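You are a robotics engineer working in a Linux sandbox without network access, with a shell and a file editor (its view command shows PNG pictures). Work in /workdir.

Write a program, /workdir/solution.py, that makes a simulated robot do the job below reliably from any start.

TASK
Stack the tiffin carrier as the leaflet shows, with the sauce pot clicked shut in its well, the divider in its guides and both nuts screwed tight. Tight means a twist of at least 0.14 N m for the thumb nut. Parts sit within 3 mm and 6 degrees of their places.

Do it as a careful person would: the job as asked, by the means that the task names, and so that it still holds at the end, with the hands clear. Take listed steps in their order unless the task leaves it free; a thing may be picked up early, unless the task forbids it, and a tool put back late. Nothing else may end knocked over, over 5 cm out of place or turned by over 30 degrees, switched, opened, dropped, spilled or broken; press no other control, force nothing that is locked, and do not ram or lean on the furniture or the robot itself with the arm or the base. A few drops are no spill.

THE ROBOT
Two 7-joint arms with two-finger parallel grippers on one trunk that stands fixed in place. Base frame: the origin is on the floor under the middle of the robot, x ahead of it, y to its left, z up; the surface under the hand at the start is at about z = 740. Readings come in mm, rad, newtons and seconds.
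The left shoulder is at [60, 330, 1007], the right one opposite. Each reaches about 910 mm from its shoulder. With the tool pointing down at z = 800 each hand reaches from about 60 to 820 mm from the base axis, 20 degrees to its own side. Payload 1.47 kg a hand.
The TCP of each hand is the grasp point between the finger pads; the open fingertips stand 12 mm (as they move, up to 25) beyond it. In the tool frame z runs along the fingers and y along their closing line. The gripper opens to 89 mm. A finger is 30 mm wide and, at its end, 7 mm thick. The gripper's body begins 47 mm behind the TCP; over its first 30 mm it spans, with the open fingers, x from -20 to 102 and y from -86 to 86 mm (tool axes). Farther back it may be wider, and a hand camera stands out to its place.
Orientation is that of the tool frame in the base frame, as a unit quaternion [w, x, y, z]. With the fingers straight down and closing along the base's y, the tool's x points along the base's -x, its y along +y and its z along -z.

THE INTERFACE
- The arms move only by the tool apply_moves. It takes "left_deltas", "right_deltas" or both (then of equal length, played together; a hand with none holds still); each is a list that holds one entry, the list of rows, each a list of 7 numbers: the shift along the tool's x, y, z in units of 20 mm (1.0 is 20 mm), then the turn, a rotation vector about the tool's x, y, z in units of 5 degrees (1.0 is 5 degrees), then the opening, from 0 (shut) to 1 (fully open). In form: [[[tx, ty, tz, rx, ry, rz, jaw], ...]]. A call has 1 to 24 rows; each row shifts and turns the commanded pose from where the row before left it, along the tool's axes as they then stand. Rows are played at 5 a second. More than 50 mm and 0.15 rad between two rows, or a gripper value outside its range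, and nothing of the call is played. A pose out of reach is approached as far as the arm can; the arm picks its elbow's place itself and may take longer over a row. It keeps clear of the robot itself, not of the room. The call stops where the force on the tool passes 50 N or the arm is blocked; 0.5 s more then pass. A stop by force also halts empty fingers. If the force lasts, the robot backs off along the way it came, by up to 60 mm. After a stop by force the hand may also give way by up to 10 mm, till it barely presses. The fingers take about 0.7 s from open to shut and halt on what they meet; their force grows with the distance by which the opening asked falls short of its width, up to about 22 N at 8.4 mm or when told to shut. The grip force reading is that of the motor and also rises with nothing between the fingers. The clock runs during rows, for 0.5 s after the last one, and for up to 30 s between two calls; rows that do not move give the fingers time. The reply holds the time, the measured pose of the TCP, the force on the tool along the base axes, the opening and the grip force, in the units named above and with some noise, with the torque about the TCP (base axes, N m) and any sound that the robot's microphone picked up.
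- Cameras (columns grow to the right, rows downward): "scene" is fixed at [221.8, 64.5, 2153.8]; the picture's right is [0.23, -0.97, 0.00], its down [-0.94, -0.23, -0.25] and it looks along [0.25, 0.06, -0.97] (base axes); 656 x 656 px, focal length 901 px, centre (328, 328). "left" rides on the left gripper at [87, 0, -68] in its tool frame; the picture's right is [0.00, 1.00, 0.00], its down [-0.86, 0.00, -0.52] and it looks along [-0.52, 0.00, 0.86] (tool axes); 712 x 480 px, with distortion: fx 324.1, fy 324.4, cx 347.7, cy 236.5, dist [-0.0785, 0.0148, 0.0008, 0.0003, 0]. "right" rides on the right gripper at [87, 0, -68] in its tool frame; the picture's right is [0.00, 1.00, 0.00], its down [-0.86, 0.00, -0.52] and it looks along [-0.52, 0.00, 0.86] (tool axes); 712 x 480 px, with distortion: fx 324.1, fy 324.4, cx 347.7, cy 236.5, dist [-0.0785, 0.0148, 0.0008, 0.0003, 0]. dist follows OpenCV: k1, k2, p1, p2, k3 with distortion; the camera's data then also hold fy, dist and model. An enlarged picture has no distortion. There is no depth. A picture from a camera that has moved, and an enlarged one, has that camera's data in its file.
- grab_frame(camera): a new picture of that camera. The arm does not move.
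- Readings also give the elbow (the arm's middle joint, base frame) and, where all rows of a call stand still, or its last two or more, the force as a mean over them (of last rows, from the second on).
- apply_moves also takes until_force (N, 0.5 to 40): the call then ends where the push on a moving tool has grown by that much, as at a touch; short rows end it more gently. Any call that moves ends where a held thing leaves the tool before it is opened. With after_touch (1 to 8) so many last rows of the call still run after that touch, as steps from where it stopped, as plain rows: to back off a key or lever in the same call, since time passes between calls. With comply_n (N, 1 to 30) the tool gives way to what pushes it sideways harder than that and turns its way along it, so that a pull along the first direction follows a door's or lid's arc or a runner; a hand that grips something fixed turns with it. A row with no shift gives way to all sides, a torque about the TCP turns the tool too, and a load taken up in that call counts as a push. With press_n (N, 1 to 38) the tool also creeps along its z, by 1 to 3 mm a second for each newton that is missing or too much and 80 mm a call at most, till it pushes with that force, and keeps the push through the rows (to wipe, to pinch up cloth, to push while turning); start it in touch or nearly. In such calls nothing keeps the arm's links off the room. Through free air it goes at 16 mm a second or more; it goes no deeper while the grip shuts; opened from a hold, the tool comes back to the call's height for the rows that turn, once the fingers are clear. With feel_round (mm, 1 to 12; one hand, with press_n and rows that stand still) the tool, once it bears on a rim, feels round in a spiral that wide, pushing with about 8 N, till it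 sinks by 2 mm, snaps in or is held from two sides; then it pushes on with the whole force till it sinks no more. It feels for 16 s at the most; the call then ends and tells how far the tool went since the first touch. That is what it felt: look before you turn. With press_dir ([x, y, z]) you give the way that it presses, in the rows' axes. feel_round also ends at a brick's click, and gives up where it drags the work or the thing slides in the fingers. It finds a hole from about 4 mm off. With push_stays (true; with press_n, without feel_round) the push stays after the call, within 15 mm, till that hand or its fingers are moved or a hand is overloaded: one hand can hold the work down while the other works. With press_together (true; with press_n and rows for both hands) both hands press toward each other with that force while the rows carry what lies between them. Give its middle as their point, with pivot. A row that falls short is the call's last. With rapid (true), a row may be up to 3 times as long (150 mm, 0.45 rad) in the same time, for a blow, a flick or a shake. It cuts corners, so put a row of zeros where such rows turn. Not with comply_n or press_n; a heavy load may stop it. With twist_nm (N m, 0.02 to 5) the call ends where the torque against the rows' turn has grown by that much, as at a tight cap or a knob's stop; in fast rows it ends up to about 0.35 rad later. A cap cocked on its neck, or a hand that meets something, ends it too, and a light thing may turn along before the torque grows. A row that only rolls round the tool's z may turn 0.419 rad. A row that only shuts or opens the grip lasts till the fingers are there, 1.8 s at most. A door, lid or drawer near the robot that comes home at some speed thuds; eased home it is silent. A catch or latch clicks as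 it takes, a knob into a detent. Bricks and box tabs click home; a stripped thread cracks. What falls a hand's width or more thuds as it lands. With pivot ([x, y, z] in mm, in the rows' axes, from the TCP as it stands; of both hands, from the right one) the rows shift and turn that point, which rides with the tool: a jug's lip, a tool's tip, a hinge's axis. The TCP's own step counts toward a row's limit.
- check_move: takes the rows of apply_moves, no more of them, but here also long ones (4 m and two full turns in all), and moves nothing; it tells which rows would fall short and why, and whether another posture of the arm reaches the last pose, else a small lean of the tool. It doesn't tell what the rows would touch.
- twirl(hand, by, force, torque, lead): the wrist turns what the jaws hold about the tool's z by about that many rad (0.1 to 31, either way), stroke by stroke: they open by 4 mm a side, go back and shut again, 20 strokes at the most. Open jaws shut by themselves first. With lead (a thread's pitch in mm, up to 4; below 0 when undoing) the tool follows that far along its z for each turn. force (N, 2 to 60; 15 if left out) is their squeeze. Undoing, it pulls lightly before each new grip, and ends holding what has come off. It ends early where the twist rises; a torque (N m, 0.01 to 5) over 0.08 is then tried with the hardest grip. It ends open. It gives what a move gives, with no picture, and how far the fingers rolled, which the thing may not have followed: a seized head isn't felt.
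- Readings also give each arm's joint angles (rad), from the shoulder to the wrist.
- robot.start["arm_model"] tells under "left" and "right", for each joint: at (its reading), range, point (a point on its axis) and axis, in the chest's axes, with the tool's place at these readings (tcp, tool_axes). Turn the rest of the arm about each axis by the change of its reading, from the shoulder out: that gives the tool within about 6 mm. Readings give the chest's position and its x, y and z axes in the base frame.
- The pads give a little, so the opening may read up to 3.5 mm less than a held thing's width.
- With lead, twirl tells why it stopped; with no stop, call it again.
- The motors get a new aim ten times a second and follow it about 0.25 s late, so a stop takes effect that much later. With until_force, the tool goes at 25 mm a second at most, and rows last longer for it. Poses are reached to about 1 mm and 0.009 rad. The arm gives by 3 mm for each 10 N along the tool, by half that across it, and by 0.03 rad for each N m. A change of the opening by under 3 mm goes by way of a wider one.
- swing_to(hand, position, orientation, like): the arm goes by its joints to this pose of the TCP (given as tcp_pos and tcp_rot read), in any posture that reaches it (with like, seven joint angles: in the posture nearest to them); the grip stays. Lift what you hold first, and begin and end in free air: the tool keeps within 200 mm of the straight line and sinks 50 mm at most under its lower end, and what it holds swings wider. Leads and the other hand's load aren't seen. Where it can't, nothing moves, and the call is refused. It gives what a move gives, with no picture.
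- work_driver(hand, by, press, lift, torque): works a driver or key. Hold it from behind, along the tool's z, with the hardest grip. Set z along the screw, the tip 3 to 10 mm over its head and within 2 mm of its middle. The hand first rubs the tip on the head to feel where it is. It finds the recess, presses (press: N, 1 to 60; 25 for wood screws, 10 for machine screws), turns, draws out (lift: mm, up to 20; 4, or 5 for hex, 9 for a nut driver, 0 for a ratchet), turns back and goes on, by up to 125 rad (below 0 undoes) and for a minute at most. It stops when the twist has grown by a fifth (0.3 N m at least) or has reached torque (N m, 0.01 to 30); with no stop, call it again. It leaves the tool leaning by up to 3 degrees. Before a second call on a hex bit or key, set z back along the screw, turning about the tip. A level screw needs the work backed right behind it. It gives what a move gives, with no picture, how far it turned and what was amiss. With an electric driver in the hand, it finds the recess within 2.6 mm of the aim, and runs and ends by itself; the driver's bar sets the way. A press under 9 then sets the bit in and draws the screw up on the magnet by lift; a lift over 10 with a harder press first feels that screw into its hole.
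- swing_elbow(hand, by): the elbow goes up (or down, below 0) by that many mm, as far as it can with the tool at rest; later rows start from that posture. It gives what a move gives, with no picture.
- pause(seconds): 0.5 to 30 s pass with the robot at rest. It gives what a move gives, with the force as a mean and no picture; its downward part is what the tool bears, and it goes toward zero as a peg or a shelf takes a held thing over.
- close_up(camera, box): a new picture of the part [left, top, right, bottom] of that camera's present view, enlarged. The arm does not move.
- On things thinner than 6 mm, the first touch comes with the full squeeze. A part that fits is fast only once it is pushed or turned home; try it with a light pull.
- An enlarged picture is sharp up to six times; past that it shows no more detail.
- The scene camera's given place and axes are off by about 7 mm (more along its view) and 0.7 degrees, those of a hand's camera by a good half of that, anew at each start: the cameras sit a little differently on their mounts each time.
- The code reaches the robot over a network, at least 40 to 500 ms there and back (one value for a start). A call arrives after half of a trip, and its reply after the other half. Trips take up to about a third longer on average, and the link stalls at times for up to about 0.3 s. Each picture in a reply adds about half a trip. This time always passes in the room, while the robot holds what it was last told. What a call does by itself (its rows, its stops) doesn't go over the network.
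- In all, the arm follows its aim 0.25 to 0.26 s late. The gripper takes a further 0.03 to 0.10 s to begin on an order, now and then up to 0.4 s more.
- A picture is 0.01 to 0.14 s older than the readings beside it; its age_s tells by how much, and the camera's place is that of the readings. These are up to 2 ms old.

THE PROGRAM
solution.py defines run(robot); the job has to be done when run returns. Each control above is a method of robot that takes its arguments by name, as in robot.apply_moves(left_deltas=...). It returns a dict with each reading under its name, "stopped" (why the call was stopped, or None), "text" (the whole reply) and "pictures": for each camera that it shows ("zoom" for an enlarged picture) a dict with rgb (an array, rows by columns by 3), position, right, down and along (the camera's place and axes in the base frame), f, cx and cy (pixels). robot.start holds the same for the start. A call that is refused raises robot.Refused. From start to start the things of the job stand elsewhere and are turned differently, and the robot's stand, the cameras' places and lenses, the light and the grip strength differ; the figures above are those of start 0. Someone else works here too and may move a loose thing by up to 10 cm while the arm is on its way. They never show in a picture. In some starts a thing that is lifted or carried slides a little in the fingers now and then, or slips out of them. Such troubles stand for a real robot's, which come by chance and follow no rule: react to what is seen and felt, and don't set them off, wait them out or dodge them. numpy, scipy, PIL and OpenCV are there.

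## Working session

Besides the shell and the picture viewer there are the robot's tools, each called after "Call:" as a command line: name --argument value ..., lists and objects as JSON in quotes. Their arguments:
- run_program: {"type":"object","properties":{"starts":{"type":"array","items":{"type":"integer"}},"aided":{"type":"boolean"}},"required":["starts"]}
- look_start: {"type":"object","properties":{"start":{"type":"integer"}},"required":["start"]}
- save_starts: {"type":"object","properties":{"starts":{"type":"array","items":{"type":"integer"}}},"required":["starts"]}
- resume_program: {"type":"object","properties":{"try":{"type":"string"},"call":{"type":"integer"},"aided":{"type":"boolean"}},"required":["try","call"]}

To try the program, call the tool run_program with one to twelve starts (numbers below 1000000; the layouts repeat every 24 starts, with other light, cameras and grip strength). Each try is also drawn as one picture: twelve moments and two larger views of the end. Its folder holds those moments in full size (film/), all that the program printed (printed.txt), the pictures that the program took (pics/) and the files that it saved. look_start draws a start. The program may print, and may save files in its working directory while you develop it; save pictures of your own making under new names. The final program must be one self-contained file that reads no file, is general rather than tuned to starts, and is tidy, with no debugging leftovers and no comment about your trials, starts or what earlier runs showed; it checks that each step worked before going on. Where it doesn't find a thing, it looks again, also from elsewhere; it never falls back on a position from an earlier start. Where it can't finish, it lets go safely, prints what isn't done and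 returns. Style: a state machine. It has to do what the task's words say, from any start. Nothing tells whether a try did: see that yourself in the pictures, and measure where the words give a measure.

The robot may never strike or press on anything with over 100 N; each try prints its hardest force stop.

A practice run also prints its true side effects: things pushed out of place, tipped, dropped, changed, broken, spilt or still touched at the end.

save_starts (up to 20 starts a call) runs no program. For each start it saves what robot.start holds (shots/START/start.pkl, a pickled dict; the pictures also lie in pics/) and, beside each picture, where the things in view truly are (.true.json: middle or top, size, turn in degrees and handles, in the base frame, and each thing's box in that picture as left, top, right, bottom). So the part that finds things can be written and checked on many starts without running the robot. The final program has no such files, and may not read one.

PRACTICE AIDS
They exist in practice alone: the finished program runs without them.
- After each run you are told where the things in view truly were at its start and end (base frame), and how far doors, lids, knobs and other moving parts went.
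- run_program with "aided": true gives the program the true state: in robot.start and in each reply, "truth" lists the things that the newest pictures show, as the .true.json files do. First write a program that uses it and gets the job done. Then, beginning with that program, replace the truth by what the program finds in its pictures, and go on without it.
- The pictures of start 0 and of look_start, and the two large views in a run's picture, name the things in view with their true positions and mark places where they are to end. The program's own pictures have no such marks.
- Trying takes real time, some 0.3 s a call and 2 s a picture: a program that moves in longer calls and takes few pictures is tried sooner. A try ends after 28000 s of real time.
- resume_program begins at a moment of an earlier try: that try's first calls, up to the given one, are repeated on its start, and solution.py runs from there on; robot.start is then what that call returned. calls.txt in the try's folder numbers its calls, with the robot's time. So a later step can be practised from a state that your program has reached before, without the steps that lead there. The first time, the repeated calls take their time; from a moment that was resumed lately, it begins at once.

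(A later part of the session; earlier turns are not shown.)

```bash
cd /workdir; wc -l src/*.py; cat src/g_job.py
```

```text
   116 src/a_base.py
   320 src/b_parts.py
   486 src/c_vision.py
   127 src/d_room.py
   445 src/e_arm.py
   183 src/f_plan.py
   581 src/g_job.py
  2258 total


# ------------------------------------------------------------------------------- state machine

STATIONS = [np.array([x, y, TABLE_Z])
            for x, y in ((620, 330), (520, 60), (700, -85), (740, 180), (400, 330), (400, -60))]
TRIES_PER_STEP = 9
STROKES_PER_TRY = 30
HALF_STROKE = 1.2
# Twists in N m: where a nut begins to bear, what it is tightened to, and the least that will do.
TWIST_SNUG, TWIST_AIM, TWIST_LEAST = 0.15, 0.23, 0.17
# Where the divider is offered to its guides, one after another: mm to the side and degrees about the upright.
OFFERS = ((0, 0), (0, 0), (0.7, 0), (-0.7, 0), (0, 0.8), (0, -0.8), (0, 0),
          (0.7, 0.8), (-0.7, -0.8), (0.7, -0.8), (-0.7, 0.8), (1.4, 0), (-1.4, 0))


class State(Enum):
    SURVEY = auto()
    CALIBRATE = auto()
    FIND_CARRIER = auto()
    FIND_PART = auto()
    PICK = auto()
    SET_DOWN = auto()
    ALIGN = auto()
    ENTER = auto()
    SLOT = auto()
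    SEAT = auto()
    SCREW = auto()
    TIGHTEN = auto()
    CHECK = auto()
    CHECK_DIVIDER = auto()
    RETAKE = auto()
    RECOVER = auto()
    GIVE_UP = auto()
    FINISH = auto()
    DONE = auto()


class Job:
    """The state machine. Each state is a method that returns the next state."""

    def __init__(self, robot):
        self.room = Room()
        self.readings = Readings(robot.start)
        self.left, self.right = (Arm(robot, side, self.readings, self.room) for side in ('left', 'right'))
        self.arm = self.left
        self.sighted = {}
        self.stacked = []
        self.failed = []
        self.frame = self.place = self.pick = self.spot = self.mouth = self.seat = None
        self.released = self.astray = None
        self.troubles = self.set_downs = 0
        self.state = State.SURVEY

    @property
    def step(self):
        return STEPS[len(self.stacked)]

    def run(self):
        while self.state is not State.DONE:
            try:
                self.state = getattr(self, 'state_' + self.state.name.lower())()
            except Trouble as trouble:
                print(f'{self.state.name}: {trouble}')
                self.state = self.after(trouble)
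        for step in STEPS[len(self.stacked):]:
            print(f'Not done: the {step.kind.name}')

    def after(self, trouble):
        """The state to go on with when the present one has run into trouble."""
        self.troubles += 1
        if self.state in (State.PICK, State.SET_DOWN):
            self.failed.append((self.place if self.state is State.PICK else self.spot) @ self.pick.on_part)
        if self.state in (State.GIVE_UP, State.FINISH):
            return State(self.state.value + 1)
        return State.GIVE_UP if self.troubles >= TRIES_PER_STEP else trouble.remedy or State.RECOVER

    def step_done(self, place):
        self.stacked.append((self.step.kind, place))
        self.set_frame(self.frame)
        self.troubles, self.set_downs, self.failed = 0, 0, []

    def use(self, arm):
        if arm is not self.arm:
            self.arm.park()
            self.arm = arm

    # ---- looking

    def look_down(self, point, distance=380):
        for view in self.arm.looks(point, distance):
            self.room.note([view], (point, 0.6 * distance))
            return view
        raise Trouble(f'the hand cannot look at {np.round(point)}')

    def measure(self, kind, guess, slack, edges=None, screens=(), any_way=False):
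        """The exact pose of a part near `guess`, or None if it isn't there; with `any_way` it may have tipped over."""
        camera = self.arm.camera
        view = self.arm.past_load(camera.of(edges or kind.edges, guess, slack + 4))
        view.screens = screens
        place, agreement = fit_level(view, kind, guess, slack, edges)
        rough = place
        if not camera.calibrated:
            rough, rough_agreement = fit_roughly(view, kind, place, slack)
            agreement = max(agreement, rough_agreement)
        # From above, a tin has much the outline of the bare frame.
        if kind is FRAME and not self.stacked and clarity(view, lambda eye: post_edges(eye, 70), rough) < 0.75:
            return None
        if any_way and kind in TIPPED and agreement < 0.85:
            fits = [(place, agreement), *fit_tipped(view, kind)]
            place, agreement = max(fits, key=lambda entry: entry[1] * clarity(view, kind.edges, entry[0]))
        return place if agreement > 0.55 else None

    def sight(self, view, kind):
        """Rough poses of what may be this part, where the hand can have a closer look."""
        roughs = spot_carrier(view, self.stacked) if kind is FRAME and self.stacked else spot(view, kind)
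        return [rough for rough in roughs if (kind is FRAME or self.room.is_open_table(rough[:3, 3]))
                and next(self.arm.viewpoints(rough[:3, 3]), None) is not None]

    def identify(self, tin):
        """Which tin stands at this pose. They differ by their outsides, which show only from aslant."""
        for view in itertools.islice(self.arm.looks(tin[:3, 3], leans=ASLANT), 3):
            kind = tin_colour(view, tin)
            if kind is not None:
                return kind
        return None

    def locate(self, kind, edges=None):
        """Look where a part was last seen, then all over the table; return its pose and the view."""
        others = []
        for point in [*self.sighted[kind], *STATIONS]:
            view = self.look_down(point)
            for rough in sorted(self.sight(view, kind), key=lambda place: np.linalg.norm(place[:3, 3] - point)):
                if any(np.linalg.norm(rough[:3, 3] - other) < 30 for other in others):
                    continue
                if np.linalg.norm(rough[:3, 3] - point) > 40:
                    point, view = rough[:3, 3], self.look_down(rough[:3, 3])
                place = self.measure(kind, rough, 10, edges, any_way=True)
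                if place is None:
                    continue
                found = self.identify(place) if kind in TINS else kind
                if found is not None:
                    self.note_sighting(found, place[:3, 3])
                if found is kind:
                    return place, view
                others.append(place[:3, 3])
                self.forget_sighting(kind, place[:3, 3])
        raise Trouble(f'the {kind.name} is nowhere to be seen')

    def forget_sighting(self, kind, point):
        self.sighted[kind] = [other for other in self.sighted[kind] if np.linalg.norm(other - point) > 30]

    def note_sighting(self, kind, point):
        self.forget_sighting(kind, point)
        self.sighted[kind].insert(0, point)

    # ---- the carrier

    def place_of(self, kind):
        return next(place for other, place in self.stacked if other is kind)

    @property
    def top_tin(self):
        return [place for kind, place in self.stacked if kind in TINS][-1]

    @property
    def screens(self):
        """The posts and the wall of the top tin, which may hide some of a part."""
        posts = [(*moved(self.frame, [x, 0, 0])[:2], POST_RADIUS + 1, TABLE_Z + POST_TOP + 1)
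                 for x in (-POST_X, POST_X)]
        if not self.stacked:
            return posts
        return [*posts, (*self.top_tin[:2, 3], TIN_INSIDE - 1, self.top_tin[2, 3] + TIN_HEIGHT + 1)]

    def set_frame(self, frame):
        """Take over a new pose of the frame; what is stacked on it has moved along."""
        if self.stacked:
            frame = level_pose(frame[:3, 3], yaw_of(self.frame) + wrap(yaw_of(frame) - yaw_of(self.frame), np.pi))
            self.stacked = [(kind, frame @ inverse(self.frame) @ place) for kind, place in self.stacked]
        self.frame = frame
        self.sighted[FRAME] = [frame[:3, 3]]
        self.room.set_carrier(frame, self.stacked)

    def posts(self, eye):
        """The edges of the posts that bear no nut, where they stand out of the stack."""
        tops = [place[2, 3] - TABLE_Z + (BAR_TOP if kind is HANDLE else TIN_HEIGHT + 4)
                for kind, place in self.stacked if kind in (*TINS, HANDLE)]
        bare = [step.x for step in STEPS[len(self.stacked):] if step.kind is NUT]
        return post_edges(eye, max([28, *tops]) + 2, bare)

    def carrier_edges(self, eye):
        """The edges that show best from above: the top rim, and the ears or the handle's bar."""
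        if not self.stacked:
            return frame_edges(eye)
        kinds, z = [kind for kind, _ in self.stacked], self.top_tin[2, 3] - TABLE_Z
        rim = arc(56, LID_Z + 6, 'cream', 70) if LID in kinds else arc(TIN_INSIDE, z + TIN_HEIGHT, 'cream', 80)
        size = (42, 81, 12, HANDLE_Z + BAR_TOP) if HANDLE in kinds else (61, 80, 11, z + EAR_TOP)
        return [rim, *lug(-1, *size, holed=False), *lug(1, *size, holed=False)]

    def guide(self):
        """The model and the pose of the thing that leads this step's part to its seat."""
        step = self.step
        if step.guide is not FRAME:
            return step.guide.edges, self.place_of(step.guide)
        if step.kind is NUT:
            return (lambda eye: post_edges(eye, NUT_Z + 2, [step.x])), self.frame
        return self.posts, self.frame

    # ---- the part in the fingers

    def take_hold(self, kind, place):
        """Measure how the fingers hold a part while it still stands on the table."""
        view = self.arm.camera.of(kind.edges, place, 8)
        place, agreement = fit_level(view, kind, place, 4)
        if agreement < 0.45:
            raise Trouble(f'the {kind.name} does not sit in the fingers as planned')
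        hold = inverse(view.tool) @ place
        self.arm.load = Load(kind, hold, read_hold(view, kind, hold, 1)[0], self.arm.width)

    def check_hold(self):
        """Look whether the part has slid in the fingers, and take that over; returns whether it shows.

        The camera sees the divider edge on, which tells too little.
        """
        arm, load = self.arm, self.arm.load
        arm.rest()
        arm.expect_load()
        if load.kind is DIVIDER:
            return True
        view = arm.camera.of(load.kind.edges, arm.tool @ load.seen, 10)
        view.screens = self.screens
        seen, agreement = follow_hold(view, load.kind, load.seen)
        if seen is not load.seen:
            load.hold, load.seen = seen @ inverse(load.seen) @ load.hold, seen
        return agreement > 0.45

    def ease_down(self, place, height, leeway, force):
        """Lower the part slowly to a height over a place, and rub it free where it catches.

        Returns whether it has come within `leeway` of that height.
        """
        for radius in (1.5, 2.5, 2.5, None):
            self.arm.lower(self.over(place, height), 1, force, comply_n=2)
            if self.height_over(place) < height + leeway:
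                return True
            if radius:
                self.arm.rub(radius, 2)
        return False

    def let_go(self, spare):
        arm = self.arm
        arm.grip(arm.load.width + spare)
        self.released, arm.load = arm.load, None
        arm.glide(arm.aim @ pose((0, 0, -45)), step=12)

    def choose_spot(self):
        """Choose where the part is to be set down; returns whether there is such a spot."""
        kind = self.step.kind
        self.spot = self.place if kind is DIVIDER else free_place(self.pick, self.left, kind, self.place, self.failed)
        return self.spot is not None

    def set_down(self, spot):
        arm, kind = self.arm, self.arm.load.kind
        arm.travel(self.over(spot, 60))
        self.check_hold()
        early = arm.lower(self.over(spot, 22 if kind is DIVIDER else 8), 5, 5)
        # A part that has slid far down in the fingers stands on the table already at that touch.
        if (not early or self.check_hold()) and not self.ease_down(spot, -5, 14, 2.5):
            raise Trouble(f'something stands where the {kind.name} is to be set down')
        self.note_sighting(kind, spot[:3, 3])
        self.let_go(PICK_SPARE)

    def withdraw(self):
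        """Take the hand up and away: with its load if it still has one, else open."""
        arm = self.arm
        arm.rest()
        if not arm.holds_load:
            arm.load = None
            arm.grip(max(arm.opening, arm.width + RELEASE))
        elif arm.tool[2, 3] < CRUISE_Z - 40:
            arm.lower(raised(arm.tool, min(CRUISE_Z - 40 - arm.tool[2, 3], 150)), 5, 10, comply_n=2)
        arm.rise()

    def over(self, place, height):
        """The tool's pose that holds its load so high over a place."""
        return raised(place, height) @ inverse(self.arm.load.hold)

    def height_over(self, place):
        return (self.arm.tool @ self.arm.load.hold)[2, 3] - place[2, 3]

    def find_nut(self, height, slack):
        """The pose of the nut under the open fingers, expected so high over its seat."""
        guess = raised(self.seat, height)
        view = self.arm.camera.of(nut_edges, guess, slack + 8)
        nut, agreement = fit([view], nut_edges, guess, freedom(np.eye(3), (slack, slack, 5)))
        if agreement < 0.6:
            raise Trouble('the nut is not seen on its post', None if self.state is State.RETAKE else State.RETAKE)
        self.seat = shifted(self.seat, (nut - guess)[:3, 3] * [1, 1, 0])
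        return nut

    def free_nut(self, height):
        """Open the fingers just off the nut, expected so high over its seat; returns its pose."""
        self.arm.grip(self.released.width + 6)
        return self.find_nut(max(height, 0), 3)

    # ---- states

    def state_survey(self):
        self.room.find_wall(self.left.camera.view(self.left.camera.shot))
        self.right.park()
        self.left.park()
        views = [self.look_down(point, 400) for point in STATIONS[:3]]
        self.room.find_leaflet(views)
        self.room.note(views)
        for kind in {FRAME, *(step.kind for step in STEPS)}:
            roughs = [(view, rough) for view in views for rough in self.sight(view, kind)]
            if kind in TINS:
                roughs = [(view, rough) for view, rough in roughs if tin_colour(view, rough)] or roughs
            self.sighted[kind] = likeliest([rough[:3, 3] for _, rough in roughs])
        self.set_frame(self.locate(FRAME)[0])
        return State.CALIBRATE

    def state_calibrate(self):
        for arm, kind in ((self.left, GREEN_TIN), (self.right, PINK_TIN)):
            if not arm.camera.calibrated:
                self.use(self.left)
                tin = self.locate(kind)[0]
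                self.use(arm)
                arm.calibrate_camera(tin)
        return State.FIND_CARRIER

    def state_find_carrier(self):
        self.use(self.left)
        self.set_frame(self.locate(FRAME, self.carrier_edges)[0])
        return State.FIND_PART if self.arm.load is None else State.ALIGN

    def state_find_part(self):
        self.use(self.left)
        kind = self.step.kind
        self.place, view = self.locate(kind)
        if view.share(moved(self.frame, ring(50, 0)), 'table') > 0.3:
            raise Trouble('the carrier has been moved')
        self.room.clear(kind, self.place, view)
        for self.pick in picks(self.left, self.right, kind, self.place, self.failed):
            if not self.pick.relayed:
                return State.PICK
            if self.choose_spot():
                self.room.clear(kind, self.place, self.look_down(self.spot[:3, 3]))
                if self.choose_spot():
                    return State.PICK
        raise Trouble(f'the {kind.name} is out of reach')

    def state_pick(self):
        arm, pick, kind = self.pick.arm, self.pick, self.step.kind
        self.use(arm)
        arm.grip(pick.opening)
        arm.travel(pick.hover(self.place))
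        place = self.measure(kind, self.place, 4)
        if place is None:
            raise Trouble(f'the {kind.name} is no longer where it was')
        self.place, tool = place, place @ pick.on_part
        arm.glide(tool @ pose((0, 0, -35)), step=15)
        if arm.lower(tool, 5, 6) or not alike(arm.tool, tool, 6, 4 * DEG):
            raise Trouble(f'the fingers met something beside the {kind.name}')
        arm.grip(0)
        if not -4 < arm.width - pick.grip.width < 2 + 30 * tilt_of(pick.tip) or arm.width < 1:
            raise Trouble(f'the fingers closed to {arm.width} mm on the {kind.name}')
        self.take_hold(kind, place @ pick.tip)
        self.forget_sighting(kind, place[:3, 3])
        arm.glide(shifted(arm.aim, 25 * (place @ pick.tip @ inverse(place))[:3, 2]), step=8)
        return State.SET_DOWN if pick.relayed else State.ALIGN

    def state_set_down(self):
        self.set_down(self.spot)
        self.set_downs += 1
        return State.FIND_PART if self.set_downs < TRIES_PER_STEP else State.GIVE_UP

    def state_align(self):
        arm, step = self.arm, self.step
        edges, guide = self.guide()
        seat = best_seat(arm, step, guide)
        first, *others = lookouts(arm, over_posts(seat, arm.load), edges, guide)
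        arm.travel(first)
        if not self.check_hold():
            raise Trouble(f'the {step.kind.name} hangs askew in the fingers')
        views = [arm.past_load(arm.camera.of(edges, guide, 8))]
        for tool in others:
            arm.glide(tool)
            views.append(arm.past_load(arm.camera.of(edges, guide, 8)))
        freedoms = freedom(np.eye(3), (3, 3, 0)) if step.kind is NUT else on_table(step.guide, 3)
        guide, agreement = fit(views, edges, guide, freedoms)
        if agreement < 0.4:
            raise Trouble(f'the {step.guide.name} is not where it was', State.FIND_CARRIER)
        if step.guide is FRAME:
            self.set_frame(guide)
        self.mouth = self.seat = seat_like(step, guide, seat)
        if step.nests:
            below, agreement = fit(views, tin_edges, self.place_of(step.nests), on_table(step.nests, 2))
            offset = (below[:3, 3] - self.mouth[:3, 3]) * [1, 1, 0]
            if agreement > 0.5:
                self.seat = shifted(self.mouth, offset / max(1, np.linalg.norm(offset)))
        arm.glide(over_posts(self.mouth, arm.load))
        return State.SLOT if step.kind is DIVIDER else State.ENTER

    def state_enter(self):
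        """Bring the part into its guide and down to a little over its seat."""
        arm, step = self.arm, self.step
        arm.glide(self.over(self.mouth, min(step.entry + 25, POST_TOP + 14 - step.z)),
                  self.over(self.mouth, step.entry + 8), step=15)
        self.check_hold()
        if step.entry < 12:
            return State.SEAT
        arm.glide(self.over(self.mouth, step.entry + 4), step=4)
        entered = self.ease_down(self.mouth, step.entry - 7, 4, step.push)
        self.check_hold()
        highest = self.height_over(self.mouth) + step.kind.radius * tilt_of(arm.tool @ arm.load.hold)
        if not entered or highest > step.entry - 2:
            raise Trouble(f'the {step.kind.name} does not find its way in')
        lowest, leeway = (THREAD_RUN - 4, 7) if step.kind is NUT else (8, step.leeway)
        if not self.ease_down(self.mouth, lowest, leeway, step.push):
            raise Trouble(f'the {step.kind.name} sticks on its way down')
        return State.SCREW if step.kind is NUT else State.SEAT

    def state_slot(self):
        """Lower the divider into its guides; where it catches, lift it off and offer it a little aside.

        Rubbing would tip it in the fingers and work one end out past its guide.
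        """
        arm, entry = self.arm, self.step.entry
        height = entry + 12
        for aside, degrees in OFFERS:
            offer = self.mouth @ level_pose((0, aside, 0), degrees * DEG)
            arm.glide(self.over(offer, height + 3), self.over(offer, height), step=10)
            if not arm.lower(self.over(offer, entry - 7), 0.6, 2):
                return State.SEAT
            height = max(self.height_over(offer), entry) + 3
        raise Trouble('the divider does not find its way into its guides')

    def state_seat(self):
        """Push the part home, and let go of it only when it is there."""
        arm, step = self.arm, self.step
        snaps = self.readings.snaps
        for radius in (None, 1.5, None, 2.5):
            if radius:
                arm.rub(radius, 2)
            else:
                arm.lower(self.over(self.seat, max(self.height_over(self.seat), 6)), 1, 3)
            arm.lower(self.over(self.seat, -6 - step.push / 2), 1, step.push)
            self.check_hold()
            if self.readings.snaps > snaps or -3 - step.leeway < self.height_over(self.seat) < step.leeway:
                self.let_go(RELEASE)
                self.astray = self.seat
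                return State.CHECK_DIVIDER if step.kind is DIVIDER else State.CHECK
        raise Trouble(f'the {step.kind.name} does not come to rest on its seat')

    def state_screw(self):
        """Turn the nut down its thread, stroke by stroke, till it bears on the handle's bar.

        Short strokes keep the elbow in, and a small opening keeps the fingers off the handle.
        """
        arm = self.arm
        height, middle, jams = self.height_over(self.seat), arm.aim, 0
        self.released, arm.load = arm.load, None
        for _ in range(STROKES_PER_TRY):
            stiff = arm.roll(middle, HALF_STROKE, 0.14, twist_nm=TWIST_SNUG)
            jammed = stiff and height > 2
            if jammed:
                arm.roll(middle, -HALF_STROKE, 0.14)
            nut = self.free_nut(height - 0.3)
            height, jams = nut[2, 3] - self.seat[2, 3], jams + jammed
            if jams > 3:
                raise Trouble('the nut jams on its thread', State.RETAKE)
            sunk = (arm.tool @ self.released.hold)[2, 3] - nut[2, 3]
            if sunk > 1:
                arm.glide(raised(arm.aim, -sunk))
            arm.roll(middle, -HALF_STROKE, 0.4)
            arm.grip(0)
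            if abs(arm.width - self.released.width) > 3:
                raise Trouble('the fingers have missed the nut', State.RETAKE)
            if stiff and not jammed:
                return State.TIGHTEN
        raise Trouble('the nut does not come down its thread', State.RETAKE)

    def state_tighten(self):
        """Turn the nut on in small steps, feeling the twist after each, so that the carrier stays put."""
        arm, start, twist = self.arm, self.arm.aim, 0.0
        for angle in np.arange(1, 17) * 0.08:
            arm.roll(start, angle, 0.05)
            twist = max(twist, arm.twist())
            if twist > TWIST_AIM:
                break
        nut = self.free_nut(0)
        if twist < TWIST_LEAST:
            raise Trouble(f'the nut has taken a twist of only {twist:.2f} N m', State.RETAKE)
        arm.glide(arm.aim @ pose((0, 0, -45)), step=12)
        self.step_done(nut)
        return State.FIND_CARRIER if len(self.stacked) < len(STEPS) else State.FINISH

    def state_check(self):
        """Look whether the part sits in its seat now that the fingers are off it."""
        arm, kind = self.arm, self.step.kind
        arm.glide(raised(arm.tool, 25), step=15)
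        elsewhere = itertools.islice(arm.looks(self.seat[:3, 3], 300), 2)
        while True:
            place = self.measure(kind, self.seat, 3, screens=self.screens)
            if place is not None and np.linalg.norm(place[:3, 3] - self.seat[:3, 3]) < 2.5:
                self.step_done(place)
                return State.FIND_PART
            if next(elsewhere, None) is None:
                raise Trouble(f'the {kind.name} does not sit in its seat', State.RETAKE)

    def state_check_divider(self):
        """Look straight down whether the divider, which can slide lengthwise, stands in the middle of its tin."""
        arm = self.arm
        for _ in itertools.islice(arm.looks(self.seat[:3, 3], 280), 2):
            view = arm.camera.of(tin_edges, self.top_tin, 8)
            tin, agreement = fit_level(view, YELLOW_TIN, self.top_tin, 5)
            if agreement < 0.5:
                continue
            self.set_frame(tin @ inverse(self.top_tin) @ self.frame)
            self.mouth = self.seat = self.astray = seat_like(self.step, tin, self.seat)
            view.screens = self.screens
            place, agreement = fit_level(view, DIVIDER, self.seat, 4)
            if agreement < 0.55:
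                continue
            if alike(place, self.seat, 2, 2 * DEG):
                self.step_done(place)
                return State.FIND_PART
            self.astray = place
            break
        raise Trouble('the divider does not stand in the middle of its guides', State.RETAKE)

    def state_retake(self):
        """Take a part again that has not come to rest in its seat."""
        arm, load, kind = self.arm, self.released, self.step.kind
        arm.grip(load.width + RELEASE)
        arm.travel(raised(self.seat if kind is NUT else self.astray, 35) @ inverse(load.hold))
        place = self.find_nut(THREAD_RUN / 2, 10) if kind is NUT else self.astray
        arm.lower(place @ inverse(load.hold), 3, 4)
        arm.grip(0)
        arm.load = load
        self.check_hold()
        if kind is DIVIDER:
            load.hold = shifted(load.hold, X_AXIS * (inverse(arm.tool) @ place - load.hold)[0, 3])
            arm.lower(raised(arm.aim, self.step.entry + 8), 2, 6)
            return State.SLOT
        return State.SCREW if kind is NUT else State.SEAT

    def state_recover(self):
        """Get the hand free, so that the step can begin anew."""
        self.withdraw()
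        load = self.arm.load
        if self.frame is None:
            return State.SURVEY
        if load is None:
            return State.FIND_CARRIER if self.right.camera.calibrated else State.CALIBRATE
        if not self.pick.relayed and self.troubles % 2 and self.check_hold():
            return State.FIND_CARRIER
        if not self.choose_spot():
            raise Trouble(f'there is no free spot to set the {load.kind.name} down')
        return State.SET_DOWN

    def state_give_up(self):
        """Put what the hand holds back where it was taken from."""
        self.withdraw()
        if self.arm.load is not None:
            self.set_down(self.place)
        return State.FINISH

    def state_finish(self):
        arm = self.arm
        if arm.holds_load:
            arm.lower(raised(arm.tool, TABLE_Z - arm.tool[2, 3]), 5, 3)
            self.let_go(RELEASE)
        arm.load = None
        arm.park()
        return State.DONE


def run(robot):
    Job(robot).run()
```

```bash
cd /workdir; cat dev/x12.py; grep -c . runs/034_start129/out.txt; grep EXP runs/034_start129/out.txt | head -30; grep EXP runs/034_start127/out.txt | head
```

```text
STEPS=(Step(YELLOW_TIN,FRAME,PLATE_TOP,POST_TOP-PLATE_TOP-EAR_TOP+2.5),Step(DIVIDER,YELLOW_TIN,PLATE_TOP+TIN_FLOOR,29,yaw=QUARTER,leeway=12.0),STEPS[0],*STEPS[5:])
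def exp(job):
    job.right.camera.calibrated=True
    it=0; spoiled=set()
    while job.state is not State.DONE:
        st=job.state
        try:
            if st is State.SLOT:
                a=job.arm; a.glide(job.over(job.mouth,44),step=15)
                v=a.past_load(a.camera.of(tin_edges,job.top_tin,6)); t,ag=fit_level(v,YELLOW_TIN,job.top_tin,4)
                d=inverse(job.mouth)@seat_like(job.step,t,job.mouth); h=a.load.hold
                print('EXP',it,'close tin',d[:2,3],round(yaw_of(d)/DEG,2),round(ag,2),'hold y',moved(h,np.array([[-47.,0,0],[47,0,0]]))[:,1],'dir',round(h[0,0],2))
            if st is State.SEAT and len(job.stacked)==1 and it in (2,4,6) and it not in spoiled:
                spoiled.add(it); a=job.arm; sg=1 if it!=4 else -1
                job.seat=job.seat@pose((sg*(5.5 if it<6 else 3),0,0)); a.glide(job.over(job.seat,20),step=1)
                if it<6: job.seat=job.seat@level_pose((0,-1.8*sg,0),2.2*DEG); a.glide(job.over(job.seat,20),step=1)
                print('EXP',it,'spoiled')
            job.state=getattr(job,'state_'+st.name.lower())()
        except Trouble as e:
            job.state=job.after(e)
        if st is State.CHECK_DIVIDER:
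            ok=len(job.stacked)==2
            p=job.stacked[1][1] if ok else job.astray
            d=inverse(job.seat)@p; T=[true_of(k,p[:3,3]) for k in (DIVIDER,YELLOW_TIN)]
            print('EXP',it,'ok' if ok else 'BAD',d[:2,3],round(yaw_of(d)/DEG,1),'true',(np.subtract(T[0]['centre'],T[1]['centre'])@job.seat[:3,:3]).round(1) if all(T) else None,T[0] and T[0].get('tilt'),'tin',T[1] and T[1]['centre'])
            if ok:
                it+=1
                if it>=9: job.state=State.FINISH; continue
                job.stacked.pop(); job.astray=p; job.state=State.RETAKE
        if st is State.RETAKE and job.state is State.SLOT and it%2 and not job.troubles: job.state=State.ALIGN
EXPERIMENT=exp
581
EXP 0 close tin [0.06 0.62] -0.07 0.85 hold y [-2.7   0.04] dir 1.0
EXP 0 close tin [0.4  0.72] -0.12 0.87 hold y [-2.7   0.04] dir 1.0
EXP 0 close tin [0.12 0.86] -0.02 0.87 hold y [-2.7   0.04] dir 1.0
EXP 0 close tin [0.75 0.98] 0.06 0.86 hold y [-2.7   0.04] dir 1.0
EXP 0 close tin [0.74 0.75] 0.07 0.88 hold y [-2.7   0.04] dir 1.0
EXP 0 close tin [-0.46  0.09] 0.18 0.87 hold y [-0.44 -0.06] dir 1.0
EXP 0 ok [0.83 0.21] 0.0 true [ 1.  0. -1.] 0 tin [623.0, 234.0, 770.0]
```

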